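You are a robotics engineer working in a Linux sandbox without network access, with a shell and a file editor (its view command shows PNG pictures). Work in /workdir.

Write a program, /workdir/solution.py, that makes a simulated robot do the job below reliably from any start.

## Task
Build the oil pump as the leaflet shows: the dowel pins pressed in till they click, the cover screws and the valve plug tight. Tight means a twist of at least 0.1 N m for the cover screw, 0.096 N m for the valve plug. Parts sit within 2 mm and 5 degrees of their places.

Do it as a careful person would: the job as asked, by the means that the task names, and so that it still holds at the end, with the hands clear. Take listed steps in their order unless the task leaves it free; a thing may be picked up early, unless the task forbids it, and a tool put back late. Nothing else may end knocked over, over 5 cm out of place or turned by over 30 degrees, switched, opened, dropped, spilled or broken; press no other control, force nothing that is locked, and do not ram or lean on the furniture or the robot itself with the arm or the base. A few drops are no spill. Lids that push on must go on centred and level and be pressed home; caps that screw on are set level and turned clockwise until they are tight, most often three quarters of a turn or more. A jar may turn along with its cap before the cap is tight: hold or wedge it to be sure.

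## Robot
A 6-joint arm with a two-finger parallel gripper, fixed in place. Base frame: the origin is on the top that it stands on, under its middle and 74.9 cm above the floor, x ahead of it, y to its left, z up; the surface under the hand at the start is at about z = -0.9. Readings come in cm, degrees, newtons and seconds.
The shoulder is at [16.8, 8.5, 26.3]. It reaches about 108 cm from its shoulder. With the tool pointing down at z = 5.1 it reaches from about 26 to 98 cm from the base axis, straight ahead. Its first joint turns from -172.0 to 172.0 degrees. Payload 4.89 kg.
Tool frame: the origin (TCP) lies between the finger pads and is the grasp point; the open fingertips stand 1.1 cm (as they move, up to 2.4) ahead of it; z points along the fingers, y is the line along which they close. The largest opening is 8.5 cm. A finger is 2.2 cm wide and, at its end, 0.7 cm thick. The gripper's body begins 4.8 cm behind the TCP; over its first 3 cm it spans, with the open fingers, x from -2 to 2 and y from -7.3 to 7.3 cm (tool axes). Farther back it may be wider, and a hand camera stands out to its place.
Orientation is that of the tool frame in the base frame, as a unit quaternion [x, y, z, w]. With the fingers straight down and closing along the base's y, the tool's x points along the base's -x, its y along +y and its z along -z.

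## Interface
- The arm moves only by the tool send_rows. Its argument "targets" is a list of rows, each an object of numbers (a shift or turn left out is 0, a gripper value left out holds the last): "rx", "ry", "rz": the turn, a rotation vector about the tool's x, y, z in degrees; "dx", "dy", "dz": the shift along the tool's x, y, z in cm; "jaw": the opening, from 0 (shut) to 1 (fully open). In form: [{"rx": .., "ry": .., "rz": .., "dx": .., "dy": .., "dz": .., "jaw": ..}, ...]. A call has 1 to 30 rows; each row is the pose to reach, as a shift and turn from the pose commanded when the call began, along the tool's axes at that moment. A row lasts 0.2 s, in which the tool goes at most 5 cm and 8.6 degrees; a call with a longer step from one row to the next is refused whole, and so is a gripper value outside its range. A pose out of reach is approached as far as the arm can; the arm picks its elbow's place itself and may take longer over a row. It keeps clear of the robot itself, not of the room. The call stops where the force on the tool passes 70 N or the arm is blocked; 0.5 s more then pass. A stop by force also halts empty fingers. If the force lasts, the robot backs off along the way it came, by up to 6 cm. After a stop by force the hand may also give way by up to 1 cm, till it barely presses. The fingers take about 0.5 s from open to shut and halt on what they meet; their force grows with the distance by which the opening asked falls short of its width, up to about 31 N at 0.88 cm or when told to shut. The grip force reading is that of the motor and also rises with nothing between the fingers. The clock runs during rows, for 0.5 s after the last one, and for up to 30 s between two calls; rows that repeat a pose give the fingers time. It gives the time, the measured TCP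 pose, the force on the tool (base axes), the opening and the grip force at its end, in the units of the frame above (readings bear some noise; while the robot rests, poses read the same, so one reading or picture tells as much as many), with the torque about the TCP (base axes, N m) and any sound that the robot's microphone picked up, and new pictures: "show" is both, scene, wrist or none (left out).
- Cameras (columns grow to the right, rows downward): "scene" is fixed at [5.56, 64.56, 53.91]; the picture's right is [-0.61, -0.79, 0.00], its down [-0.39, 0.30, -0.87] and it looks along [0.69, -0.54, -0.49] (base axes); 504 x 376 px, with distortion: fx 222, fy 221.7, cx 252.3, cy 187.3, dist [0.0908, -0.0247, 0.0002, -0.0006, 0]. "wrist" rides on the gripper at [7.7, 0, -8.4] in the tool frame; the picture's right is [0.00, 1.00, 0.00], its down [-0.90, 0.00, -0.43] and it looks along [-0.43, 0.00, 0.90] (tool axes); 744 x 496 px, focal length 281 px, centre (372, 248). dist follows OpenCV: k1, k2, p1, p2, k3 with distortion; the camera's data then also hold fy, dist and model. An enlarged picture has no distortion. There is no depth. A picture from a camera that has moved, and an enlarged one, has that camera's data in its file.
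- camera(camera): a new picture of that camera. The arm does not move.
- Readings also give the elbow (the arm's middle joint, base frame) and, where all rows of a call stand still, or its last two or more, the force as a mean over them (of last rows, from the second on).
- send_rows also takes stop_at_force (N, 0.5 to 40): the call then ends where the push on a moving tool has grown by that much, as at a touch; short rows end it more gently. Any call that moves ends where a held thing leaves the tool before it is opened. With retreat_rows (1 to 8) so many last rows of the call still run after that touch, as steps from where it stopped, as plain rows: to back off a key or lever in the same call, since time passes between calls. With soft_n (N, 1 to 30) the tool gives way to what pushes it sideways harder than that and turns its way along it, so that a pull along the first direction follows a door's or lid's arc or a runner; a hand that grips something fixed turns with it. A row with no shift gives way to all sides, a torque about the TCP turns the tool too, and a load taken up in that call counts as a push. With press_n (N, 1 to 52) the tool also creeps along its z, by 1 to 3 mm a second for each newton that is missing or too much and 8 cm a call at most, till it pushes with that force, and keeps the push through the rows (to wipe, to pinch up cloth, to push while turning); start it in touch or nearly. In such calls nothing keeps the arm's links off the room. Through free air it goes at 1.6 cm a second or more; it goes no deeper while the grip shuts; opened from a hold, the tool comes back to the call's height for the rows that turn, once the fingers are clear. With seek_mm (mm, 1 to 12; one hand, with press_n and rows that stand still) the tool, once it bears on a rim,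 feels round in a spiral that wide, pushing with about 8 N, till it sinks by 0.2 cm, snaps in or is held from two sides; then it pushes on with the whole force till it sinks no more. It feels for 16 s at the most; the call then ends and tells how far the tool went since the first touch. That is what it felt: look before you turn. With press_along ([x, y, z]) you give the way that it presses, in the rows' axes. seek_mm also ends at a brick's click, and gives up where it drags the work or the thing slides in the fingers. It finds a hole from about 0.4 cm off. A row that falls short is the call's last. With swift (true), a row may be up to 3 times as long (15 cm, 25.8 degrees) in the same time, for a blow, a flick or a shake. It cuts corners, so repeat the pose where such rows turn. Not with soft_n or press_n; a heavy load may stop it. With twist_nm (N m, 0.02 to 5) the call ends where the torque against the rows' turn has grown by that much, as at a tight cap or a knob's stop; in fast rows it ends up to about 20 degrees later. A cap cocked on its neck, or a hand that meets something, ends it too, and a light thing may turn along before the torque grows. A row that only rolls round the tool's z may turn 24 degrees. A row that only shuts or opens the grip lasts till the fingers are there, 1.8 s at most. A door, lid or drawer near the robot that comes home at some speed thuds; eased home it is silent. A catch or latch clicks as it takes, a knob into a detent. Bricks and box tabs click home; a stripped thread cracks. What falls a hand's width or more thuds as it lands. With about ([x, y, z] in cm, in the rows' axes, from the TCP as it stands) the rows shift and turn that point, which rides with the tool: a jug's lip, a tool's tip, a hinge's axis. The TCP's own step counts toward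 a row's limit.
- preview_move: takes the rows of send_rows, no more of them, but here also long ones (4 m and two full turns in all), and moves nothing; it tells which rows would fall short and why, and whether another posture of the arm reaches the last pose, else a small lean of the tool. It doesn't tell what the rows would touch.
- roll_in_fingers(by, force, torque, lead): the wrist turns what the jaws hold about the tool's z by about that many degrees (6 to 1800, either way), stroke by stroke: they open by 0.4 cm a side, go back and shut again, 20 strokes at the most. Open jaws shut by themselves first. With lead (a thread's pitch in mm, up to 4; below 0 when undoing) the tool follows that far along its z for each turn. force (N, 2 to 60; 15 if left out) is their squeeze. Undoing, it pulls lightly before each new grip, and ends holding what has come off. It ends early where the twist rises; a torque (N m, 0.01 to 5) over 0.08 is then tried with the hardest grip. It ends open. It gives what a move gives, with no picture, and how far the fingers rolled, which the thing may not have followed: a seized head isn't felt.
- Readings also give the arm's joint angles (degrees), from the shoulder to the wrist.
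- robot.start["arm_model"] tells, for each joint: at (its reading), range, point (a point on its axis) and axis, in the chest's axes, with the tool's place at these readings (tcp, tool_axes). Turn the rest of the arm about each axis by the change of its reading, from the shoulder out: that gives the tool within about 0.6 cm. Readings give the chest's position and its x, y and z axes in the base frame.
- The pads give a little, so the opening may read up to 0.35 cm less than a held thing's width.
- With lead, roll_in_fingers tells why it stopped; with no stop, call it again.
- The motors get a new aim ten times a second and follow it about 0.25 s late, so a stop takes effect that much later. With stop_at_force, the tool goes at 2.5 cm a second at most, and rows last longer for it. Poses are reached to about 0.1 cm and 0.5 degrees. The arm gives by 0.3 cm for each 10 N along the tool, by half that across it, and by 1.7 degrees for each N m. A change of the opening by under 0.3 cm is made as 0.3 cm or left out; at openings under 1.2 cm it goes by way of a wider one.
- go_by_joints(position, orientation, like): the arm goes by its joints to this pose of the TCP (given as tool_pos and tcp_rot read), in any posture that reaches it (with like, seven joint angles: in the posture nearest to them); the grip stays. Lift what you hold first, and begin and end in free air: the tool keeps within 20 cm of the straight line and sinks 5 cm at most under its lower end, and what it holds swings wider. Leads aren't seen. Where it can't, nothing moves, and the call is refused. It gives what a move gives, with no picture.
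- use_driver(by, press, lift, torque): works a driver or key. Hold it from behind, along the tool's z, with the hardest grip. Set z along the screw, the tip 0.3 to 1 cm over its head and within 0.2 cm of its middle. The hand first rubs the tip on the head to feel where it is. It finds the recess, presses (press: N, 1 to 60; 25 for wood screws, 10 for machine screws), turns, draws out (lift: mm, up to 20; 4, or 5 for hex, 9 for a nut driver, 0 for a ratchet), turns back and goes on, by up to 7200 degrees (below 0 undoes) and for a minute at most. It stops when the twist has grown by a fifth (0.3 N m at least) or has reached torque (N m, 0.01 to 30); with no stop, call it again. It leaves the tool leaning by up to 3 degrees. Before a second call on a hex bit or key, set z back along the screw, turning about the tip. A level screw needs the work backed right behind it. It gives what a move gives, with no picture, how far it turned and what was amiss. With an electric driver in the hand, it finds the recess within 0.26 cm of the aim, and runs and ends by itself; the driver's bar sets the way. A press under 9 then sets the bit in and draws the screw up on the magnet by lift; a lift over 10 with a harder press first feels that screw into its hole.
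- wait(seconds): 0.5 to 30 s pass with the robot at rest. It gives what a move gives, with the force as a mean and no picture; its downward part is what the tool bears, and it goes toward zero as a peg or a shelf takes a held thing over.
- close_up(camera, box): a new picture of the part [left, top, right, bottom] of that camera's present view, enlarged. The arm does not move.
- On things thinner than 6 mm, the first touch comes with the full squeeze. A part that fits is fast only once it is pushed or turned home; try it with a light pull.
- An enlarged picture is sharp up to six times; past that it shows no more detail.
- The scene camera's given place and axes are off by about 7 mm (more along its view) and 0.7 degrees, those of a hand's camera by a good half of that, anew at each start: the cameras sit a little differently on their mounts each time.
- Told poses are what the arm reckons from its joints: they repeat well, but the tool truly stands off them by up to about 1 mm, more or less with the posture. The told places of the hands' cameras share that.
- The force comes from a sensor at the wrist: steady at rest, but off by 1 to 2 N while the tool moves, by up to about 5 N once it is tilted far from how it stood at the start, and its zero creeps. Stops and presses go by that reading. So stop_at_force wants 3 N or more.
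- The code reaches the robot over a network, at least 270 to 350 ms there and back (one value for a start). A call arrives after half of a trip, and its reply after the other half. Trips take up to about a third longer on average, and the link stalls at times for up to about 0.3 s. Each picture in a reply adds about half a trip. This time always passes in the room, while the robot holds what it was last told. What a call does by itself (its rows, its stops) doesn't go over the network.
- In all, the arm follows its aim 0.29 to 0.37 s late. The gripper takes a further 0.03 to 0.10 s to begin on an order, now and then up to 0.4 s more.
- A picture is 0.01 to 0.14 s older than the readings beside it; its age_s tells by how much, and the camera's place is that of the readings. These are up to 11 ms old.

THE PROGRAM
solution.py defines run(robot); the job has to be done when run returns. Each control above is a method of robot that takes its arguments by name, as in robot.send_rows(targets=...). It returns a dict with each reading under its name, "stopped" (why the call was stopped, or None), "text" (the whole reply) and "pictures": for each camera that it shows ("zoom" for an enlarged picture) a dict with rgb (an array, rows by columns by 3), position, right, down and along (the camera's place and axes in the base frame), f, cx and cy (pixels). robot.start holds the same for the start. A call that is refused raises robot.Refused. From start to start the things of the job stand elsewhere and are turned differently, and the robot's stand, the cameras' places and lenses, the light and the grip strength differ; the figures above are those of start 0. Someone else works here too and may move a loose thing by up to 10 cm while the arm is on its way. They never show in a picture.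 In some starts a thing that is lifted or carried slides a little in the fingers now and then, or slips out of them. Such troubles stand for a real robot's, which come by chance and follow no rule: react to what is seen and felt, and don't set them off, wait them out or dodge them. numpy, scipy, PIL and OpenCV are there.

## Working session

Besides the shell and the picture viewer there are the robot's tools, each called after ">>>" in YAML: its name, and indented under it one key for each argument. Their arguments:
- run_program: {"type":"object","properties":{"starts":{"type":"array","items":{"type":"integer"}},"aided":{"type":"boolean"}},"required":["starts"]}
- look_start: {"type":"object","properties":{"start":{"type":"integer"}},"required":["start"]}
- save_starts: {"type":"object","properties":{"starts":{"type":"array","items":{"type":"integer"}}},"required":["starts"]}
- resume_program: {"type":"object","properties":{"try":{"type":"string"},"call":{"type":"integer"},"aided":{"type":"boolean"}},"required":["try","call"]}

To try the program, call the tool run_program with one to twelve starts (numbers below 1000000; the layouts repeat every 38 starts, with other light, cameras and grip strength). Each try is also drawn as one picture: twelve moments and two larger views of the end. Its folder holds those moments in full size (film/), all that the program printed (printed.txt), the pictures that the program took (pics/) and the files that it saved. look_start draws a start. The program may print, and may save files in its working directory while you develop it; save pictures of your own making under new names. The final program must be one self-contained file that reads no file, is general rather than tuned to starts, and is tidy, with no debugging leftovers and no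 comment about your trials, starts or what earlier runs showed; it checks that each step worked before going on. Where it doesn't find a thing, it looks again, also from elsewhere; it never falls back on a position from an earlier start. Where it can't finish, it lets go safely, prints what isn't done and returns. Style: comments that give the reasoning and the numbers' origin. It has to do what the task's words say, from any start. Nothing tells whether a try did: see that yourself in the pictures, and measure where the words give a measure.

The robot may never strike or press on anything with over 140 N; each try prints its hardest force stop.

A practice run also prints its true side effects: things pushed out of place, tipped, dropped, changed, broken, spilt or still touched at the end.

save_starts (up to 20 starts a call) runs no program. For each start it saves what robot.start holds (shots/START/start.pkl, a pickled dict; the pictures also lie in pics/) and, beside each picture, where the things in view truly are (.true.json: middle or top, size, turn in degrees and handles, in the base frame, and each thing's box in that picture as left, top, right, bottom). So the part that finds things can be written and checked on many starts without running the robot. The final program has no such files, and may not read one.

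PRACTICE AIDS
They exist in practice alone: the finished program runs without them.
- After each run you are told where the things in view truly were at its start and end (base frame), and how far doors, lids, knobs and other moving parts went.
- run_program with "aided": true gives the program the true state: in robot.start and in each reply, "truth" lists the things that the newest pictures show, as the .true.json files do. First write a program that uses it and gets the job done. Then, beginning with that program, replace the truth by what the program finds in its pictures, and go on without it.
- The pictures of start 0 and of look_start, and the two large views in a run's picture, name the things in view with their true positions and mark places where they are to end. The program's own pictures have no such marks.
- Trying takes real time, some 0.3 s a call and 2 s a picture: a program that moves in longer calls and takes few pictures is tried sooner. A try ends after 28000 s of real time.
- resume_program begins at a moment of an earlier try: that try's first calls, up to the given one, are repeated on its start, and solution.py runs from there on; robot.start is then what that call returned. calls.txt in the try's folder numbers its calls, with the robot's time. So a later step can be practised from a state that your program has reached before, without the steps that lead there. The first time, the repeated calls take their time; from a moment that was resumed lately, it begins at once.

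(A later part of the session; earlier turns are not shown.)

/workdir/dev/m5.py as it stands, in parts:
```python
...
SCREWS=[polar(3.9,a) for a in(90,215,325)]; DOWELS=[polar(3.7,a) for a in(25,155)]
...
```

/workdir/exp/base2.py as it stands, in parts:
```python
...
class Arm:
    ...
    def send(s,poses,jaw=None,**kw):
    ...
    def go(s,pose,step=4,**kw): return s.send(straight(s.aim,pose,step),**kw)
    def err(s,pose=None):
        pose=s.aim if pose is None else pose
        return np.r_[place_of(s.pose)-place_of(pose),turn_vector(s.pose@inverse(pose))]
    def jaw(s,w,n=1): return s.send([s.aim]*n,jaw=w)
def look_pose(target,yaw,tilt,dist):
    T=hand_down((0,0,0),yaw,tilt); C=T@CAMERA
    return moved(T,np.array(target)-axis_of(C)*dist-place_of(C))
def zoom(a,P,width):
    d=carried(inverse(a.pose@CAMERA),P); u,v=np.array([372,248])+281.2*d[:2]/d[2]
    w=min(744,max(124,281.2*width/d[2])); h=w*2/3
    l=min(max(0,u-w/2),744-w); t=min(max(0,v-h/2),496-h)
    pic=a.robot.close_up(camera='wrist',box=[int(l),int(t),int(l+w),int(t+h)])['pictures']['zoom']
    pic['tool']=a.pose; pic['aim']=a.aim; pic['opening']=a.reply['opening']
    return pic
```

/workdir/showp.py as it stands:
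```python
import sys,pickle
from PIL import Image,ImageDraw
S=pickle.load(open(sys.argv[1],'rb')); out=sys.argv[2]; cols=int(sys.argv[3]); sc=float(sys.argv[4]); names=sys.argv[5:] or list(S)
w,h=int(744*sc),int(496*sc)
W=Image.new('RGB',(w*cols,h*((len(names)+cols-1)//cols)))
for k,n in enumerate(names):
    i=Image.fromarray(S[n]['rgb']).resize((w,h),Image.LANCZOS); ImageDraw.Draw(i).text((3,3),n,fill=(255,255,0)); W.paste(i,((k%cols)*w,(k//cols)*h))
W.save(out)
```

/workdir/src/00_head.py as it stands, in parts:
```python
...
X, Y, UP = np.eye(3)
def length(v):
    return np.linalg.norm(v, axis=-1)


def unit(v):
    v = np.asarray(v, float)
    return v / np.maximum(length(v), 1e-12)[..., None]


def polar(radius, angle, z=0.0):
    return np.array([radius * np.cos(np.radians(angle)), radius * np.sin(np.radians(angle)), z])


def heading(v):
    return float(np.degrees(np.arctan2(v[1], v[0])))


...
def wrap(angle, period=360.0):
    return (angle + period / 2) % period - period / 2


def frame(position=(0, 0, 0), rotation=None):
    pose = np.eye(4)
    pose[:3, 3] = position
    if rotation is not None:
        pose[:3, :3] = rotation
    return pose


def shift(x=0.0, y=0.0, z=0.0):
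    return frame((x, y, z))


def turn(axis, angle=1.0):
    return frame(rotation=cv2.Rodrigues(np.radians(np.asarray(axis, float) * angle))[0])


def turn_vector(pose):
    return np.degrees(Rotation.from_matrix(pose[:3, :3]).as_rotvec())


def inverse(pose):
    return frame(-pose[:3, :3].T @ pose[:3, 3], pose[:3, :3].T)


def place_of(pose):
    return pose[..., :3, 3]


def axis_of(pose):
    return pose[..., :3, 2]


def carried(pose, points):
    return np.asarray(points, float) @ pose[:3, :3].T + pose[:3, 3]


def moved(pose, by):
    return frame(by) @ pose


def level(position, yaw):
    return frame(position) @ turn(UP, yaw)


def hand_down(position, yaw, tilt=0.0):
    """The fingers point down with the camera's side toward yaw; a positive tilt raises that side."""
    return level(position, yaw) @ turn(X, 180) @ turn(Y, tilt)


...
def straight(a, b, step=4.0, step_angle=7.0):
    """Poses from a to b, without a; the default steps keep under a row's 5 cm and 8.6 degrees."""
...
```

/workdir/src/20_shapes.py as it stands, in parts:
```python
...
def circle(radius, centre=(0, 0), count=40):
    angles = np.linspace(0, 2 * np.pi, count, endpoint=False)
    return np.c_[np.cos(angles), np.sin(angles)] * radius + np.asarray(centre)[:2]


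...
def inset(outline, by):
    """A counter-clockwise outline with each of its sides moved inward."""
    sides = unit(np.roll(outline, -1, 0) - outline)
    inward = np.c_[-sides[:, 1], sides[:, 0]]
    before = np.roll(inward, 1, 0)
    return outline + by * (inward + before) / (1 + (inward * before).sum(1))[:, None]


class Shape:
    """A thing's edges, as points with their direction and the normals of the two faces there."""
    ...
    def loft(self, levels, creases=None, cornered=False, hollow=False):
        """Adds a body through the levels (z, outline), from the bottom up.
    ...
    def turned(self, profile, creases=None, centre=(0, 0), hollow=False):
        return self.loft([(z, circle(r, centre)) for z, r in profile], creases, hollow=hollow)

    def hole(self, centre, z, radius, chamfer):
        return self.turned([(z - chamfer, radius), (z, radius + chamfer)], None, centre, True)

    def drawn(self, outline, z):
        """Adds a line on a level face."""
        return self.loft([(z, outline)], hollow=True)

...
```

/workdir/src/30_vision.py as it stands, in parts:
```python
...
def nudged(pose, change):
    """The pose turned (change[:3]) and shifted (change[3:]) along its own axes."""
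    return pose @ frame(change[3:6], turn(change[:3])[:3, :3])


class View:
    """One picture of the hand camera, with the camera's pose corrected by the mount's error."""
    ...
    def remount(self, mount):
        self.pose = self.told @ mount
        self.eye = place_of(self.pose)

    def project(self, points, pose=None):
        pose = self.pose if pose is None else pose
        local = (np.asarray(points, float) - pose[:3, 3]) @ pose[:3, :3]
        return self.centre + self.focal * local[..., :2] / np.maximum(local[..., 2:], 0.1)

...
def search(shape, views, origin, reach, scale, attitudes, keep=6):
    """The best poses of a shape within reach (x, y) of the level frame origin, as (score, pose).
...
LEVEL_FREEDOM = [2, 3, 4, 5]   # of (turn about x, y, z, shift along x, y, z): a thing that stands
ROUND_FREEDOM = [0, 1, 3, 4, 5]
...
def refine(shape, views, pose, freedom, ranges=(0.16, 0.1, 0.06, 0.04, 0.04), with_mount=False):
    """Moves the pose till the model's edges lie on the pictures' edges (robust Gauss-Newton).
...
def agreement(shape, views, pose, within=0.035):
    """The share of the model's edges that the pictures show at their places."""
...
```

```bash
cd /workdir && cat > dev/m7.py <<'EOF'
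exec(open('/workdir/dev/m5.py').read().split("if __name__")[0])
L=pickle.load(open('/workdir/runs/010_start0/shots.pkl','rb'))
sh=Shape(.08).hole((0,0),0,2.59,.12)
for p in SCREWS: sh.hole(p,0,.315,.115)
for p in DOWELS: sh.hole(p,0,.43,.115)
views=[View(p,np.eye(4)) for p in L]
cal=[views[0]]+views[28::2]
# coarse: per-view search, then solve the mount from the per-view poses
P=level([57.8,-10.7,5.16],130)
pp=[search(sh,[v],P,1.2,14,[(turn(UP,a),np.array([0.])) for a in(-1,0,1)])[0][1] for v in cal]
K=np.array(SCREWS+DOWELS)
def f(x): return np.r_[np.concatenate([(v.project(carried(nudged(P,np.r_[0,0,x[6:]]),K),nudged(v.pose,x[:6]))-v.project(carried(p,K))).ravel() for v,p in zip(cal,pp)]),x[:6]*3]
x=least_squares(f,np.zeros(10)).x; print(x)
for v in cal: v.remount(nudged(np.eye(4),x[:6]))
P=refine(sh,cal,nudged(P,np.r_[0,0,x[6:]]),LEVEL_FREEDOM,(.1,.06,.05,.04,.04,.04),True); mount=np.linalg.inv(cal[0].told)@cal[0].pose
print(place_of(P),heading(P[:3,0]),place_of(mount),turn_vector(mount))
for p,v in zip(L,views):
    v.remount(mount); Q=refine(sh,[v],P,[2,3,4],(.06,.04,.03,.03))
    hand=v.told@inverse(frame((7.725,-0.036,-8.472),np.c_[(0,1,0),(-0.90274,0,-0.43019),(-0.43019,0,0.90274)]))
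    print(place_of(p['aim']),'told-aim',place_of(p['tool'])-place_of(p['aim']),'rot',turn_vector(hand@inverse(p['aim'])),'seen',place_of(Q)-place_of(P),round(heading(Q[:3,0])-heading(P[:3,0]),2))
print(L[0]['position'],L[0]['right'])
EOF
python3 dev/m7.py
```

```text
[-0.409  0.095 -0.307  0.303 -0.268  0.147  0.825 -0.02  -0.011 -0.159]
[ 57.77  -10.736   5.102] 130.76785605297985 [ 0.203 -0.118  0.074] [ 0.097  0.405 -0.467]
[ 60.159 -10.664  10.71 ] told-aim [-0.019  0.084 -0.04 ] rot [ 0.017  0.01  -0.025] seen [-0.014 -0.     0.   ] 0.01
[ 60.159 -10.639  10.71 ] told-aim [-0.019  0.059 -0.04 ] rot [ 0.017  0.01  -0.025] seen [-0.015 -0.     0.   ] 0.0
[ 60.159 -10.614  10.71 ] told-aim [-0.019  0.034 -0.04 ] rot [ 0.017  0.01  -0.025] seen [-0.014 -0.001  0.   ] 0.0
[ 60.159 -10.589  10.71 ] told-aim [-0.019  0.009 -0.04 ] rot [ 0.017  0.01  -0.025] seen [-0.014 -0.001  0.   ] 0.0
[ 60.159 -10.564  10.71 ] told-aim [-0.019 -0.016 -0.04 ] rot [ 0.017  0.005 -0.025] seen [-0.013  0.     0.   ] 0.01
[ 60.159 -10.539  10.71 ] told-aim [ 0.031  0.019 -0.04 ] rot [ 0.023  0.01  -0.03 ] seen [ 0.003 -0.014  0.   ] 0.0
[ 60.159 -10.514  10.71 ] told-aim [ 0.041 -0.006 -0.03 ] rot [ 0.017  0.01  -0.03 ] seen [ 0.004 -0.012  0.   ] 0.01
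[ 60.159 -10.489  10.71 ] told-aim [-0.029  0.029 -0.02 ] rot [ 0.006  0.01  -0.034] seen [0.011 0.003 0.   ] -0.01
[ 60.159 -10.464  10.71 ] told-aim [-0.029  0.004 -0.02 ] rot [ 0.012  0.016 -0.034] seen [0.011 0.004 0.   ] 0.0
[ 60.159 -10.489  10.71 ] told-aim [-0.029  0.029 -0.02 ] rot [ 0.012  0.01  -0.034] seen [0.012 0.005 0.   ] -0.0
[ 60.159 -10.514  10.71 ] told-aim [-0.029  0.054 -0.03 ] rot [ 0.009  0.01  -0.034] seen [0.011 0.004 0.   ] -0.0
[ 60.159 -10.539  10.71 ] told-aim [-0.029  0.079 -0.03 ] rot [ 0.012  0.01  -0.034] seen [0.012 0.004 0.   ] 0.0
[ 60.159 -10.564  10.71 ] told-aim [ 0.041  0.044 -0.04 ] rot [ 0.012  0.005 -0.034] seen [ 0.027 -0.012  0.   ] 0.0
[ 60.159 -10.589  10.71 ] told-aim [-0.019 -0.011 -0.06 ] rot [ 0.001 -0.007 -0.046] seen [0.008 0.    0.   ] -0.01
[ 60.159 -10.614  10.71 ] told-aim [-0.019  0.014 -0.06 ] rot [ 0.007 -0.001 -0.045] seen [ 0.008 -0.003  0.   ] -0.02
[ 60.184 -10.614  10.71 ] told-aim [-0.044  0.014 -0.06 ] rot [ 0.007 -0.007 -0.045] seen [ 0.008 -0.002  0.   ] -0.01
[ 60.209 -10.614  10.71 ] told-aim [-0.069  0.014 -0.06 ] rot [ 0.001 -0.007 -0.046] seen [ 0.008 -0.003  0.   ] -0.01
[ 60.234 -10.614  10.71 ] told-aim [-0.094  0.014 -0.06 ] rot [ 0.004 -0.001 -0.045] seen [ 0.007 -0.002  0.   ] -0.01
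[ 60.259 -10.614  10.71 ] told-aim [-0.009  0.014  0.03 ] rot [ 0.007  0.016 -0.04 ] seen [ 0.001 -0.007  0.   ] -0.01
[ 60.284 -10.614  10.71 ] told-aim [-0.034  0.004  0.04 ] rot [ 0.007  0.016 -0.04 ] seen [0.    0.002 0.   ] -0.01
[ 60.309 -10.614  10.71 ] told-aim [-0.059  0.004  0.04 ] rot [ 0.007  0.016 -0.04 ] seen [0.001 0.003 0.   ] -0.01
[ 60.334 -10.614  10.71 ] told-aim [-0.084  0.004  0.04 ] rot [ 0.007  0.016 -0.04 ] seen [0.002 0.002 0.   ] -0.01
[ 60.359 -10.614  10.71 ] told-aim [-0.039 -0.036  0.02 ] rot [ 0.011  0.023 -0.028] seen [-0.004 -0.003  0.   ] 0.01
[ 60.334 -10.614  10.71 ] told-aim [-0.014 -0.036  0.02 ] rot [ 0.011  0.016 -0.028] seen [-0.005 -0.005  0.   ] 0.0
[ 60.309 -10.614  10.71 ] told-aim [-0.069  0.024  0.03 ] rot [ 0.017 -0.001 -0.03 ] seen [-0.002  0.005  0.   ] -0.0
[ 60.284 -10.614  10.71 ] told-aim [-0.044  0.024  0.03 ] rot [ 0.023  0.005 -0.03 ] seen [-0.    -0.003  0.   ] -0.0
[ 60.259 -10.614  10.71 ] told-aim [-0.019  0.024  0.03 ] rot [ 0.023  0.005 -0.03 ] seen [-0.001 -0.002  0.   ] -0.0
[ 60.234 -10.614  10.71 ] told-aim [0.006 0.024 0.03 ] rot [ 0.023  0.005 -0.03 ] seen [-0.001 -0.002  0.   ] -0.0
[ 60.209 -10.614  10.71 ] told-aim [0.031 0.024 0.03 ] rot [ 0.023  0.005 -0.03 ] seen [-0.001 -0.002  0.   ] -0.0
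[ 57.836 -11.112  12.035] told-aim [-0.026  0.002  0.035] rot [0.088 0.178 0.137] seen [ 0.001 -0.009  0.   ] 0.03
[ 57.836 -11.112  12.035] told-aim [-0.016  0.012  0.025] rot [0.093 0.185 0.166] seen [-0.008 -0.003  0.   ] 0.04
[ 59.935 -13.188  11.216] told-aim [-0.035 -0.002  0.014] rot [-0.073 -0.009  0.22 ] seen [-0.004  0.008  0.   ] -0.02
[ 59.935 -13.188  11.216] told-aim [-0.025 -0.002  0.024] rot [-0.087 -0.009  0.201] seen [-0.005  0.004  0.   ] -0.03
[ 57.266 -11.281  12.002] told-aim [ 0.014 -0.019 -0.012] rot [0.144 0.051 0.006] seen [0.004 0.008 0.   ] 0.02
[ 57.266 -11.281  12.002] told-aim [ 0.014 -0.019 -0.022] rot [ 0.147  0.069 -0.024] seen [0.007 0.006 0.   ] 0.03
[57.764 -6.906 10.908] told-aim [-0.004  0.016  0.002] rot [ 0.03  -0.045 -0.058] seen [0.012 0.002 0.   ] -0.02
[57.764 -6.906 10.908] told-aim [-0.004  0.006  0.002] rot [ 0.058 -0.058 -0.081] seen [ 0.006 -0.006  0.   ] -0.02
[ 62.952 -10.664   9.73 ] told-aim [ 0.018 -0.046 -0.02 ] rot [-0.107  0.083  0.028] seen [ 0.009 -0.006  0.   ] -0.04
[ 62.952 -10.664   9.73 ] told-aim [-0.002 -0.006  0.03 ] rot [-0.106  0.089  0.069] seen [ 0.01  -0.006  0.   ] -0.03
[56.622 -9.978 11.907] told-aim [-0.032  0.008  0.023] rot [-0.139 -0.015 -0.061] seen [0.012 0.018 0.   ] 0.0
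[56.622 -9.978 11.907] told-aim [-0.042  0.018 -0.017] rot [-0.134  0.029 -0.043] seen [0.008 0.017 0.   ] -0.01
[56.969 -9.333 11.859] told-aim [0.001 0.003 0.011] rot [-0.099 -0.004 -0.094] seen [-0.008 -0.001  0.   ] 0.01
[56.969 -9.333 11.859] told-aim [0.001 0.013 0.011] rot [-0.091 -0.008 -0.117] seen [-0.006 -0.008  0.   ] 0.0
[60.361 -9.73  11.479] told-aim [-0.011  0.06  -0.009] rot [0.087 0.099 0.2  ] seen [0.008 0.005 0.   ] -0.01
[60.361 -9.73  11.479] told-aim [-0.001  0.06  -0.009] rot [0.079 0.085 0.241] seen [0.009 0.005 0.   ] -0.01
[ 54.85 -10.62  20.88] [0. 1. 0.]
```

```bash
cd /workdir && cat > exp/base3.py <<'EOF'
from scipy.optimize import least_squares
SCREWS=[polar(3.9,a) for a in(90,215,325)]; DOWELS=[polar(3.7,a) for a in(25,155)]
def star5(r_root,d,r_lobe):
    a=np.radians(np.arange(0,360,3.)); rel=np.radians(wrap(np.degrees(a),72)); disc=r_lobe**2-(d*np.sin(rel))**2
    r=np.where(disc>0,np.minimum(r_root,d*np.cos(rel)-np.sqrt(abs(disc))),r_root); return np.c_[r*np.cos(a),r*np.sin(a)]
def star4():
    t=np.linspace(0,2*np.pi,96,endpoint=False); r=1.232-.296*np.cos(4*t)+.055*np.cos(8*t); return np.c_[r*np.cos(t),r*np.sin(t)]
def flange():
    P=np.vstack([circle(.97,c) for c in SCREWS+DOWELS]+[circle(3.58)]); return P[ConvexHull(P).vertices]
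SH={}
SH['dw']=Shape(.07).turned([(-1.14,.28),(-.93,.4),(.93,.4),(1.14,.28)],[1,0,0,1])
SH['sc']=Shape(.07).turned([(-1.13,.19),(-1.01,.29),(.7,.29)],[.5,0,0]).turned([(.7,.556),(1.01,.556),(1.13,.45)],[1,0,.5]).drawn(circle(.3),1.13)
SH['PL']=Shape(.07).turned([(-1.03,.595),(-.88,.72),(-.48,.72),(.48,.72),(.88,.72),(1.03,.595)],[1,.3,1,1,.3,1])
SH['SP']=Shape(.07).turned([(-1.06,.56),(-1,.61),(1,.61),(1.06,.56)],[0,0,0,0]).drawn(circle(.42),1.02)
SH['PG']=Shape(.09).turned([(-1.08,.7),(-.96,.8),(-.28,.8)],[1,0,0]).turned([(-.28,1.19),(-.04,1.19)]).loft([(-.04,circle(1.14,count=6)),(1.02,circle(1.14,count=6)),(1.08,inset(circle(1.14,count=6),.06))],cornered=True)
SH['IR']=Shape(.1).turned([(-2.87,.46),(-2.64,.615),(-1.2,.615)],[1,0,0]).turned([(1.2,.615),(2.64,.615),(2.87,.46)],[1,0,1]).loft([(-1.2,inset(star4(),.1)),(-1.1,star4()),(1.1,star4()),(1.2,inset(star4(),.1))])
SH['OR']=Shape(.15).turned([(-1.21,2.47),(-1.1,2.575),(1.1,2.575),(1.21,2.47)]).loft([(1.13,star5(1.97,2.28,.945)),(1.21,star5(2.05,2.28,.865))],hollow=True)
SH['CV']=Shape(.15).loft([(0,flange()),(.57,flange()),(.65,inset(flange(),.08))]).turned([(.65,1.43),(2.7,1.43),(2.91,1.22)],centre=(.28,0))
for p in SCREWS: SH['CV'].hole(p,.65,.36,.085)
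for p in DOWELS: SH['CV'].hole(p,.65,.46,.085)
SH['top']=Shape(.08).hole((0,0),0,2.6,.12)
for p in SCREWS: SH['top'].hole(p,0,.315,.115)
for p in DOWELS: SH['top'].hole(p,0,.43,.115)
SH['tower']=Shape(.08).turned([(-1,1.44),(.69,1.44),(.8,1.33)],[0,1,1]).hole((0,0),.8,.76,.15)
def tip(o): return 1.07+np.sqrt(5.715**2-(o/2-.52)**2)-4.33
SHOTS={}
def snap(a,name,P,w):
    SHOTS[name]=zoom(a,P,w); pickle.dump(SHOTS,open('shots.pkl','wb')); return SHOTS[name]
def yaw_of(T): return heading(np.cross(UP,T[:3,1]))%360
def travel(a,T,z=16,**kw):
    p0=a.aim; 
    if place_of(p0)[2]<z: p0=moved(p0,(0,0,z-place_of(p0)[2]))
    p1=moved(T,(0,0,max(0,z-place_of(T)[2])))
    mid=hand_down((place_of(p0)+place_of(p1))/2,(yaw_of(p0)+yaw_of(p1))/2)
    way=[a.aim,p0]+([mid] if abs(yaw_of(p0)-yaw_of(p1))>60 else [])+[p1,T]
    r=a.send([q for u,v in zip(way,way[1:]) for q in straight(u,v)]+[T],**kw)
    if r['stopped'] or abs(a.err(T)).max()>1: print('TRAVEL',r['stopped'],a.err(T))
def calibrate(a,P):
    cal=[]
    for y,t in ((180,25),(90,0),(130,50),(230,-5),(270,40)):
        travel(a,look_pose(place_of(P),y,t,19),10); cal.append(View(zoom(a,place_of(P),14),np.eye(4)))
    sh=SH['top']
    pp=[search(sh,[v],P,1.2,14,[(turn(UP,k),np.array([0.])) for k in(-2,-1,0,1,2)])[0][1] for v in cal]
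    K=np.array(SCREWS+DOWELS)
    def f(x): return np.r_[np.concatenate([(v.project(carried(nudged(P,np.r_[0,0,x[6:]]),K),nudged(v.pose,x[:6]))-v.project(carried(p,K))).ravel() for v,p in zip(cal,pp)]),x[:6]*3]
    x=least_squares(f,np.zeros(10)).x
    for v in cal: v.remount(nudged(np.eye(4),x[:6]))
    P=refine(sh,cal,nudged(P,np.r_[0,0,x[6:]]),LEVEL_FREEDOM,(.1,.06,.05,.04,.04,.04),True); mount=np.linalg.inv(cal[0].told)@cal[0].pose
    print('pump',place_of(P),heading(P[:3,0]),place_of(mount),turn_vector(mount),agreement(sh,cal,P))
    a.mount=mount; a.P=P; pickle.dump((mount,P),open('cal.pkl','wb'))
HS=np.array([-.1,0,.1])
def locate(a,n,c,att,fr,w=7,looks=((150,0),(210,45),(250,10))):
    V=[]
    for y,t in looks:
        travel(a,look_pose(c,y,t,23),10); V.append(View(zoom(a,c,w),a.mount))
    s,p=search(SH[n],V,frame(c),1.2,12 if n in('CV','OR') else 20,att)[0]; p=refine(SH[n],V,p,fr)
    print('found',n,round(s,2),place_of(p),axis_of(p),round(heading(p[:3,0]),1),round(agreement(SH[n],V,p),2)); return p
def ups(per,st): return [(turn(UP,k),HS) for k in np.arange(0,per,st)]
def lies(per,el=0): return [(turn(UP,k)@turn(Y,90-el),HS) for k in np.arange(0,per,10)]
def say(a,tag,name=None):
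    r=a.reply; extra=[l for l in r['text'].split('\n') if l.split(':')[0] not in('time','tool_pos','tcp_rot','ft_force','wrist_torque','opening','finger_force','joint angles','elbow','chest position','chest axes',"joints allow a turn about the tool's z of",'truth')]
    print(tag,carried(inverse(a.P),r['tool_pos']).round(2),r['ft_force'],r['wrist_torque'],r['opening'],r['finger_force'],' | '.join(e[:230] for e in extra))
def truth(a,name,P=None):
    r=a.robot.camera(camera='wrist'); T=r['truth']; T=T['things'] if isinstance(T,dict) and 'things' in T else T
    for t in T:
        if t['name']==name and length(carried(inverse(a.P),t['centre']))<12: print('   truth',name,carried(inverse(a.P),t['centre']).round(2),'yaw',round(t['yaw']-heading(a.P[:3,0])),'tilt',t['tilt'])
EOF
cat > exp/e8.py <<'EOF'
def run(robot):
    a=Arm(robot); a.go(hand_down((45,-10,34),180))
    calibrate(a,level([57.8,-10.7,5.16],130)); P=a.P
    # outer rotor
    p=locate(a,'OR',[73.5,-28.9,3.15],ups(72,3),LEVEL_FREEDOM,9)
    G=hand_down(place_of(p)+(0,0,1.21-.9+tip(5.15)),180); travel(a,moved(G,(0,0,3)),jaw=6.4); a.go(G,step=1); a.jaw(4.2); say(a,'grip OR')
    held=inverse(a.pose)@p
    seat=min((P@shift(z=-1.25)@turn(UP,72*k) for k in range(5)),key=lambda s:abs(wrap(yaw_of(s@inverse(held))-180)))
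    T=seat@inverse(held); travel(a,moved(T,(0,0,3))); snap(a,'OR1',place_of(a.pose@held),12)
    a.go(moved(T,(0,0,1.1)),step=.2,stop_at_force=6); say(a,'insert'); a.jaw(6); say(a,'open'); travel(a,look_pose(place_of(P),180,25,19),10); snap(a,'OR2',place_of(P),12); truth(a,'outer rotor')
    o=locate(a,'OR',place_of(seat),ups(72,3),LEVEL_FREEDOM,9); yo=wrap(heading((inverse(P)@o)[:3,0]),72); print('outer yaw',yo,place_of(inverse(P)@o))
    # inner rotor
    p=locate(a,'IR',[46.1,-8,1.98],ups(90,4),LEVEL_FREEDOM,10)
    G=hand_down(place_of(p)+(0,0,1.5+tip(1.23)),180); travel(a,moved(G,(0,0,3)),jaw=2.6); a.go(G,step=1); a.jaw(0); say(a,'grip IR')
    held=inverse(a.pose)@p; held[1,3]=0
    seat=min((P@shift(.29,0,-1.25)@turn(UP,1.25*yo+90*k) for k in range(4)),key=lambda s:abs(wrap(yaw_of(s@inverse(held))-180)))
    T=seat@inverse(held); travel(a,moved(T,(0,0,5)),18); snap(a,'IR1',place_of(a.pose@held),12)
    a.go(moved(T,(0,0,-.3)),step=.2,stop_at_force=6); say(a,'insert'); print('expected',place_of(inverse(P)@T)); a.jaw(3); say(a,'open'); travel(a,look_pose(place_of(P),180,25,19),10); snap(a,'IR2',place_of(P),12); truth(a,'inner rotor')
    # dowel
    p=locate(a,'dw',[60.7,2.5,-.53],lies(180),ROUND_FREEDOM,5)
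    ax=axis_of(p)*np.sign(-axis_of(p)[0]); ax[2]=0; ax=unit(ax)  # insertion direction: toward -x -y
    p=frame(place_of(p))@turn(UP,heading(ax))@turn(Y,-90)
    G=hand_down((0,0,0),heading(ax),50); C=place_of(p)-ax*.6; C[2]=-.93+.08; G=moved(G,C-carried(G,(-1.1,0,tip(.8))))
    print('tool z',axis_of(G),'corner',carried(G,(-1.1,0,2.45)),carried(G,(1.1,0,2.45)))
    travel(a,moved(G,(0,0,3)),jaw=2.2); a.go(G,step=.3,stop_at_force=5); say(a,'down'); snap(a,'dw0',place_of(p),6); a.jaw(0); say(a,'grip dw')
    held=inverse(a.pose)@p; held[1,3]=0; a.go(moved(G,(0,0,3)),step=1); snap(a,'dw1',place_of(a.pose@held),6)
    out=heading(P[:3,:3]@DOWELS[0]); T=hand_down((0,0,0),out,-40); T=moved(T,carried(P,DOWELS[0])-carried(T@held,(0,0,-1.14))); print('axis',axis_of(T@held))
    travel(a,moved(T,(0,0,.5))); snap(a,'dw2',place_of(a.pose@held),6)
    a.go(moved(T,(0,0,-1.2)),step=.15,stop_at_force=5); say(a,'insert'); print('depth',place_of(T)[2]-place_of(a.pose)[2]); snap(a,'dw3',place_of(a.pose@held),6)
    a.jaw(2.2); say(a,'open'); snap(a,'dw4',place_of(a.pose@held),6); truth(a,'dowel pin')
    T=hand_down(carried(P,DOWELS[0])+(0,0,2.43+2.4),180); travel(a,T,12); a.jaw(0); snap(a,'dw5',carried(P,DOWELS[0]),7)
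    a.go(moved(T,(0,0,-2)),step=.15,stop_at_force=4); say(a,'touch')
    for f in (10,20,30,40,50):
        a.send([a.aim]*5,press_n=f); say(a,f'press {f}')
    a.go(T); snap(a,'dw6',carried(P,DOWELS[0]),7); truth(a,'dowel pin')
EOF
cat src/00_head.py src/20_shapes.py src/30_vision.py exp/base2.py exp/base3.py exp/e8.py > solution.py
```

```text
(no output)
```

>>> run_program:
  starts: [0]
  aided: true

```text
start 0: the program ran to its end; ended at 166 s after 80 calls; force stops 0; side effects: op dowel0 is still touched; picture: runs/011_start0/film.png
truly, at the start (base frame, cm): outer rotor middle [73.5, -28.9, 3.2], turned 143.0 degrees; inner rotor middle [46.1, -8.0, 2.0], turned -86.0 degrees; pump cover middle [58.0, -32.4, 0.6], turned 138.0 degrees; relief plunger middle [30.5, 8.3, 0.1], turned -161.0 degrees; relief spring middle [40.3, 1.8, 0.2], turned 131.0 degrees; dowel pin middle [60.7, 2.5, -0.5], turned -45.0 degrees; cover screw middle [55.8, 28.5, -0.5], turned 174.0 degrees; cover screw middle [31.1, 21.6, -0.5], turned -179.0 degrees; cover screw middle [28.3, 19.6, -0.5], turned 87.0 degrees; valve plug middle [53.3, 16.6, 0.2], turned -84.0 degrees; leaflet middle [32.8, -36.0, 12.4], turned 143.0 degrees; stubby screwdriver middle [33.5, -3.5, 4.7], turned -123.0 degrees; screwdriver stand middle [33.7, -3.2, 1.2], turned 142.0 degrees
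truly, at the end (base frame, cm): outer rotor middle [57.8, -10.7, 3.9], turned 130.0 degrees; inner rotor middle [57.6, -10.6, 3.8], turned -49.0 degrees; pump cover middle [58.0, -32.4, 0.6], turned 138.0 degrees; relief plunger middle [30.5, 8.3, 0.1], turned -161.0 degrees; relief spring middle [40.3, 1.8, 0.2], turned 131.0 degrees; dowel pin middle [54.6, -9.3, 5.2], turned 155.0 degrees; valve plug middle [53.3, 16.6, 0.2], turned -84.0 degrees; stubby screwdriver middle [33.5, -3.5, 4.7], turned -123.0 degrees; screwdriver stand middle [33.7, -3.2, 1.2], turned 142.0 degrees; screw block middle [42.2, 9.2, 0.0], turned 130.0 degrees; rotor block middle [71.4, -25.8, 0.6], turned 123.0 degrees; leaflet middle [32.8, -36.0, 12.4], turned 143.0 degrees
9]
insert [-0.05 -0.05  2.25] [-0.6, -0.6, -2.6] [0.09, -0.07, 0.01] 5.0 24.7 
open [-0.05 -0.05  2.26] [-0.3, -0.5, -0.7] [0.07, -0.04, 0.01] 6.05 0.0 mean force: [-0.22, -0.46, -0.9]
   truth outer rotor [ 0.02 -0.03 -1.18] yaw -1 tilt 0
found OR 0.61 [ 57.805 -10.706   3.813] [0. 0. 1.] 58.8 0.72
outer yaw 0.14441874909313412 [ 0.012 -0.03  -1.272]
found IR 0.58 [46.03  -7.988  2.078] [0. 0. 1.] 3.9 0.72
grip IR [9.71 7.1  0.98] [-0.5, 0.1, 0.5] [-0.01, -0.05, 0.01] 1.19 31.0 mean force: [-0.21, -0.05, 0.58]
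insert [ 0.2  -0.03  2.79] [-0.2, 0.1, 0.6] [0.0, -0.04, 0.0] 1.19 30.9 stopped in row 27: the force on the tool changed by as much as was asked; the commanded pose now lies on the row's line, as far along as the tool got
expected [ 0.295 -0.05   2.732]
open [ 0.2  -0.03  2.79] [-0.3, 0.2, 0.5] [-0.03, -0.05, 0.01] 2.99 0.0 mean force: [-0.33, 0.08, 0.36]
   truth inner rotor [ 0.23  0.06 -1.28] yaw -180 tilt 0
found dw 0.57 [60.701  2.506 -0.485] [ 0.694  0.72  -0.003] -131.2 0.82
tool z [-0.532 -0.552 -0.643] corner [61.119  2.94  -0.848] [60.138  1.921  0.838]
down [  8.34 -12.66  -3.55] [1.4, -1.2, 0.1] [0.11, 0.18, -0.2] 2.2 0.0 
grip dw [  8.34 -12.67  -3.54] [1.3, -1.6, -0.1] [0.14, 0.19, -0.22] 0.79 30.2 mean force: [1.23, -1.51, -0.11]
axis [0.    0.001 1.   ]
insert [5.17 2.36 2.44] [0.5, -1.5, 0.1] [0.15, 0.06, 0.12] 0.79 30.8 stopped in row 10: the force on the tool changed by as much as was asked; the commanded pose now lies on the row's line, as far along as the tool got
depth 0.5531081935959961
open [5.29 2.37 2.56] [-0.2, -0.9, 1.2] [0.14, 0.09, 0.1] 2.16 0.0 mean force: [-0.2, -0.91, 0.82]
   truth dowel pin [3.31 1.5  0.62] yaw 24 tilt 1
touch [3.43 1.55 4.06] [-0.6, -0.7, 0.9] [0.04, -0.09, 0.02] 0.0 24.8 stopped in row 9: the force on the tool changed by as much as was asked; the commanded pose now lies on the row's line, as far along as the tool got
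press 10 [3.35 1.54 3.87] [-1.2, 0.0, 8.8] [-0.11, -0.05, 0.01] 0.0 20.9 mean force: [-1.16, -0.17, 7.34]
press 20 [3.36 1.56 3.54] [-3.7, 1.1, 20.0] [-0.05, 0.05, 0.02] 0.0 21.1 mean force: [-2.7, 0.56, 15.61] | heard: snap
press 30 [3.35 1.55 3.53] [-6.6, 2.4, 30.7] [-0.03, 0.06, 0.01] 0.0 20.9 mean force: [-5.78, 2.08, 28.4]
press 40 [3.35 1.54 3.53] [-8.5, 3.8, 38.7] [-0.06, 0.14, 0.0] 0.0 21.2 mean force: [-8.25, 3.28, 38.15]
press 50 [3.35 1.53 3.52] [-11.9, 5.0, 52.1] [0.0, 0.18, 0.0] 0.0 21.2 mean force: [-10.91, 4.58, 48.94]
   truth dowel pin [3.17 1.49 0.12] yaw 24 tilt 4
```

```bash
cd /workdir && head -3 runs/011_start0/printed.txt; tail -5 runs/011_start0/calls.txt | cut -c1-200; python3 showp.py runs/011_start0/shots.pkl pics/m.png 4 0.62
```

```text
pump [ 57.79  -10.734   5.085] 130.6126961323715 [ 0.242 -0.125  0.003] [ 0.047  0.258 -0.356] 0.8476778294743207
found OR 0.66 [ 73.494 -28.9     3.121] [0. 0. 1.] -0.1 0.71
grip OR [-24.03  -0.13   0.42] [0.8, -0.7, -0.7] [0.02, 0.07, 0.02] 5.0 24.5 mean force: [0.3, -0.47, 0.09]
76 161.1 s send_rows
77 163.1 s send_rows
78 164.3 s send_rows
79 164.7 s close_up
80 165.3 s camera
```

View /workdir/pics/m.png

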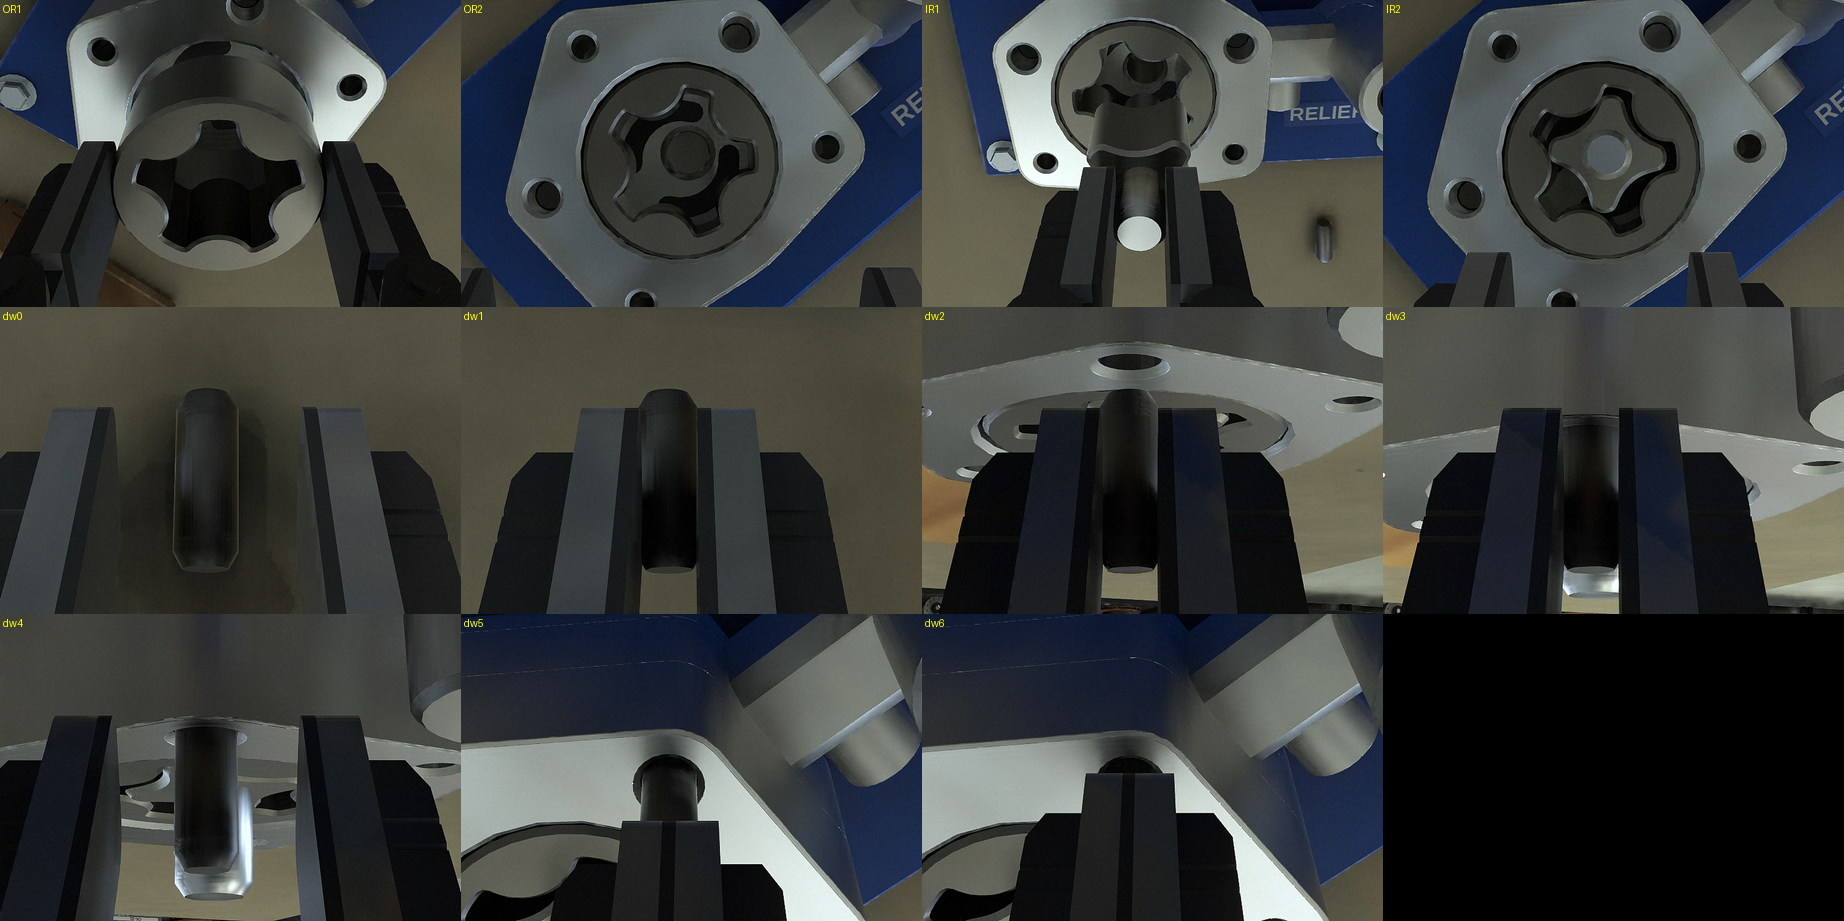

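```bash
cd /workdir && cat >> exp/base3.py <<'EOF'
def resume(robot,d='011_start0'):
    a=Arm(robot); a.mount,a.P=pickle.load(open(f'/workdir/runs/{d}/cal.pkl','rb')); return a
def lift(a,h):
    a.go(moved(a.aim,(0,0,h)),step=1); a.send([a.aim]); a.aim=a.pose
def pick_lying(a,p,tilt,back,w,floor=-.93,clear=.08,name=None):
    """p: z axis points to the rear end"""
    ax=-axis_of(p); G=hand_down((0,0,0),heading(ax),tilt); C=place_of(p)-ax*back; C[2]=floor+clear; G=moved(G,C-carried(G,(-1.1,0,tip(w))))
    travel(a,moved(G,(0,0,3)),jaw=w+1.4); a.go(G,step=.3,stop_at_force=5); a.jaw(0); say(a,'grip')
    held=inverse(a.pose)@p; held[1,3]=0; a.go(moved(G,(0,0,3)),step=1)
    if name: snap(a,name,place_of(a.pose@held),6)
    return held
def upright(held,yaw,where,h):
    z=axis_of(held); T=hand_down((0,0,0),yaw,np.degrees(np.arctan2(z[0],-z[2]))); return moved(T,where-carried(T@held,(0,0,-h)))
EOF
cat > exp/e9.py <<'EOF'
def run(robot):
    a=resume(robot); P=a.P; lift(a,4); truth(a,'dowel pin')
    att=[(turn(UP,k)@turn(Y,90-e),np.array([-.2,0,.2])) for k in np.arange(0,360,12) for e in(10,25,40)]
    p=locate(a,'dw',[64.7,-8.9,0],att,ROUND_FREEDOM,5,((40,10),(60,45),(130,15)))
    if axis_of(p)[0]<0: p=p@turn(X,180)
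    # move it to open table first
    G=hand_down(place_of(p)+(0,0,2.45-.15),heading(-axis_of(p)))@shift(-.9,0,0); travel(a,moved(G,(0,0,3)),jaw=2.2); a.go(G,step=.3,stop_at_force=5); say(a,'down'); snap(a,'d0',place_of(p),6); a.jaw(0); say(a,'grip')
    held=inverse(a.pose)@p; held[1,3]=0; lift(a,3); snap(a,'d1',place_of(a.pose@held),6)
    z=axis_of(held); T=hand_down((0,0,0),180,np.degrees(np.arctan2(-z[2],-z[0]))); T=moved(T,np.array([72,5,-.45])-place_of(T@held)); print('axis',axis_of(T@held))
    travel(a,moved(T,(0,0,2))); a.go(T,step=.2,stop_at_force=4); say(a,'put'); a.jaw(2.2); lift(a,3)
    p=locate(a,'dw',[72,5,-.53],lies(180),ROUND_FREEDOM,5)
    if axis_of(p)[0]>0: p=p@turn(X,180)
    p=p@turn(X,180)
    held=pick_lying(a,p,45,.6,.8,name='d2')
    T=upright(held,heading(P[:3,:3]@DOWELS[1]),carried(P,DOWELS[1]),1.14)
    travel(a,moved(T,(0,0,.5))); a.go(moved(T,(0,0,-1.2)),step=.15,stop_at_force=5); say(a,'insert'); print('depth',place_of(T)[2]-place_of(a.pose)[2]); snap(a,'dw3',place_of(a.pose@held),6)
    a.jaw(2.2); snap(a,'dw4',place_of(a.pose@held),6); truth(a,'dowel pin')
    T=hand_down(carried(P,DOWELS[1])+(0,0,2.43+2.4),180); travel(a,T,12); a.jaw(0)
    a.go(moved(T,(0,0,-2)),step=.15,stop_at_force=4); say(a,'touch')
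    for f in (10,14,18,22,30,40,50):
        a.send([a.aim]*5,press_n=f); say(a,f'press {f}')
        if 'snap' in a.reply['text']: print({k:v for k,v in a.reply.items() if k not in('text','truth','pictures')}); break
    lift(a,3); a.jaw(5); snap(a,'dw6',carried(P,DOWELS[1]),7); truth(a,'dowel pin')
    # cover
    p=locate(a,'CV',[58.4,-31.9,-.9],ups(360,3),LEVEL_FREEDOM,15,((150,0),(100,45),(170,10)))
    G=hand_down(carried(p,(.28,0,1.3+tip(2.86))),180); travel(a,moved(G,(0,0,3)),jaw=4.2); a.go(G,step=1); a.jaw(0); say(a,'grip CV')
    held=inverse(a.pose)@p; T=P@inverse(held); travel(a,moved(T,(0,0,2.2))); snap(a,'CV1',place_of(a.pose@held),16)
    a.go(moved(T,(0,0,-.4)),step=.15,stop_at_force=8); say(a,'insert'); print('expected',place_of(inverse(P)@T)); a.jaw(4.2); lift(a,3); travel(a,look_pose(place_of(P),180,25,19),10); snap(a,'CV2',place_of(P),14); truth(a,'pump cover')
    # screw
    p=locate(a,'sc',[55.8,28.5,-.5],lies(360,9),ROUND_FREEDOM,5)
    held=pick_lying(a,p,50,.9,1.1,name='s0')
    T=upright(held,heading(P[:3,:3]@SCREWS[0]),carried(P,SCREWS[0]+(0,0,.65)),1.13)
    travel(a,moved(T,(0,0,.5))); snap(a,'s1',place_of(a.pose@held),6); a.go(moved(T,(0,0,-1.5)),step=.15,stop_at_force=4); say(a,'insert'); print('depth',place_of(T)[2]-place_of(a.pose)[2]); snap(a,'s2',place_of(a.pose@held),6)
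    a.jaw(2.2); snap(a,'s3',place_of(a.pose@held),6); truth(a,'cover screw'); lift(a,3)
EOF
cat src/00_head.py src/20_shapes.py src/30_vision.py exp/base2.py exp/base3.py exp/e9.py > solution.py
```

```text
(no output)
```

>>> resume_program:
  try: "011_start0"
  call: 80
  aided: true

```text
start 0: the program ran to its end; ended at 342 s after 86 calls; force stops 0; side effects: none; picture: runs/012_start0/film.png
truly, at the start (base frame, cm): outer rotor middle [73.5, -28.9, 3.2], turned 143.0 degrees; inner rotor middle [46.1, -8.0, 2.0], turned -86.0 degrees; pump cover middle [58.0, -32.4, 0.6], turned 138.0 degrees; relief plunger middle [30.5, 8.3, 0.1], turned -161.0 degrees; relief spring middle [40.3, 1.8, 0.2], turned 131.0 degrees; dowel pin middle [60.7, 2.5, -0.5], turned -45.0 degrees; cover screw middle [55.8, 28.5, -0.5], turned 174.0 degrees; cover screw middle [31.1, 21.6, -0.5], turned -179.0 degrees; cover screw middle [28.3, 19.6, -0.5], turned 87.0 degrees; valve plug middle [53.3, 16.6, 0.2], turned -84.0 degrees; leaflet middle [32.8, -36.0, 12.4], turned 143.0 degrees; stubby screwdriver middle [33.5, -3.5, 4.7], turned -123.0 degrees; screwdriver stand middle [33.7, -3.2, 1.2], turned 142.0 degrees
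truly, at the end (base frame, cm): pump cover middle [57.3, -11.2, 6.6], turned 130.0 degrees; relief plunger middle [30.5, 8.3, 0.1], turned -161.0 degrees; relief spring middle [40.3, 1.8, 0.2], turned 131.0 degrees; dowel pin middle [54.5, -9.3, 5.2], turned 155.0 degrees; dowel pin middle [58.8, -14.3, 5.2], turned -57.0 degrees; cover screw middle [54.9, -13.2, 5.7], turned -157.0 degrees; valve plug middle [53.3, 16.6, 0.2], turned -84.0 degrees; stubby screwdriver middle [33.5, -3.5, 4.7], turned -123.0 degrees; rotor block middle [71.4, -25.8, 0.6], turned 123.0 degrees; screwdriver stand middle [33.7, -3.2, 1.2], turned 142.0 degrees; screw block middle [42.2, 9.2, 0.0], turned 130.0 degrees; leaflet middle [32.8, -36.0, 12.4], turned 143.0 degrees
.014  4.799 -0.508] [ 1.     0.014 -0.01 ] -179.3 0.88
grip [  1.55 -22.17  -3.38] [0.7, -0.8, -1.4] [0.11, 0.3, -0.11] 0.76 30.6 mean force: [0.6, -0.93, -1.26]
insert [-5.31  2.48  2.13] [0.5, 0.3, -3.9] [0.23, 0.16, 0.1] 0.76 31.2 stopped in row 11: the force on the tool changed by as much as was asked; the commanded pose now lies on the row's line, as far along as the tool got
depth 0.5900007953266
   truth dowel pin [-3.29  1.49  0.52] yaw -188 tilt 179
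touch [-3.39  1.55  4.04] [0.0, 0.1, 0.2] [0.0, -0.03, 0.01] 0.0 24.9 stopped in row 9: the force on the tool changed by as much as was asked; the commanded pose now lies on the row's line, as far along as the tool got
press 10 [-3.43  1.49  3.78] [-0.1, 0.3, 8.4] [0.1, 0.14, 0.02] 0.0 21.6 mean force: [-0.36, 0.46, 7.19]
press 14 [-3.42  1.49  3.58] [-1.3, 0.5, 11.5] [0.04, 0.15, 0.01] 0.0 21.0 mean force: [-1.88, 0.82, 11.13] | heard: snap
{'stopped': None, 'time': 260.9, 'tool_pos': [58.89, -14.3, 8.66], 'tcp_rot': [0.0, 1.0, 0.0, 0.001], 'ft_force': [-1.3, 0.5, 11.5], 'mean force': [-1.88, 0.82, 11.13], 'wrist_torque': [0.04, 0.15, 0.01], 'opening': 0.0, 'finger_force': 21.0, 'joint angles': [-29.3, 27.2, 0.0, 115.6, 142.9, 90.0, -29.3], 'elbow': [23.33, -8.9, 64.1], "joints allow a turn about the tool's z of": [200.0, -140.0], 'chest position': [0.02, -0.02, 26.3], 'chest axes': [[1.0, 0.0, 0.0002], [0.0, 1.0, -0.0001], [-0.0002, 0.0001, 1.0]], 'heard': 'snap'}
   truth dowel pin [3.17 1.49 0.12] yaw 24 tilt 3
   truth dowel pin [-3.29  1.49  0.12] yaw -188 tilt 176
found CV 0.74 [ 58.437 -31.917  -0.929] [0. 0. 1.] 138.0 0.67
grip CV [-16.31  13.38  -2.34] [-0.4, 0.3, 0.2] [0.02, -0.02, 0.02] 2.81 30.6 mean force: [-0.17, -0.39, -0.11]
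insert [0.17 0.01 3.64] [0.4, -0.3, 0.9] [0.04, 0.04, 0.02] 2.81 30.4 stopped in row 18: the force on the tool changed by as much as was asked; the commanded pose now lies on the row's line, as far along as the tool got
expected [0.204 0.053 3.669]
   truth pump cover [-0.03  0.67  1.52] yaw -1 tilt 0
found sc 0.59 [55.794 28.497 -0.513] [0.607 0.779 0.157] 50.0 0.66
grip [ 31.45 -26.14  -3.48] [1.1, -1.4, 0.6] [0.15, 0.14, -0.2] 1.04 31.0 mean force: [1.09, -1.41, 0.78]
insert [0.02 5.63 3.1 ] [-0.6, -0.7, 0.7] [0.1, -0.08, 0.06] 1.04 30.6 stopped in row 14: the force on the tool changed by as much as was asked; the commanded pose now lies on the row's line, as far along as the tool got
depth 1.133674025604865
   truth cover screw [0.01 3.8  0.62] yaw -288 tilt 0
```

```bash
cd /workdir && head -8 runs/012_start0/printed.txt | cut -c1-150; tail -1 runs/012_start0/calls.txt; python3 showp.py runs/012_start0/shots.pkl pics/m.png 4 0.62
```

```text
   truth dowel pin [3.17 1.49 0.12] yaw 24 tilt 3
found dw 0.49 [64.71  -8.848 -0.024] [-0.576 -0.53   0.622] -131.9 0.75
down [-3.1  -7.39 -2.81] [0.3, -0.6, -0.4] [0.08, 0.05, 0.0] 2.2 0.0 
grip [-3.1  -7.39 -2.81] [0.1, -0.4, -0.4] [0.06, 0.02, 0.01] 0.79 31.0 mean force: [0.22, -0.59, -0.45]
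axis [1.    0.002 0.   ]
put [  3.1  -20.47  -3.1 ] [-0.5, -1.4, 1.2] [0.15, 0.04, 0.17] 0.79 30.9 
found dw 0.68 [72.014  4.799 -0.508] [ 1.     0.014 -0.01 ] -179.3 0.88
grip [  1.55 -22.17  -3.38] [0.7, -0.8, -1.4] [0.11, 0.3, -0.11] 0.76 30.6 mean force: [0.6, -0.93, -1.26]
166 342.2 s send_rows
```

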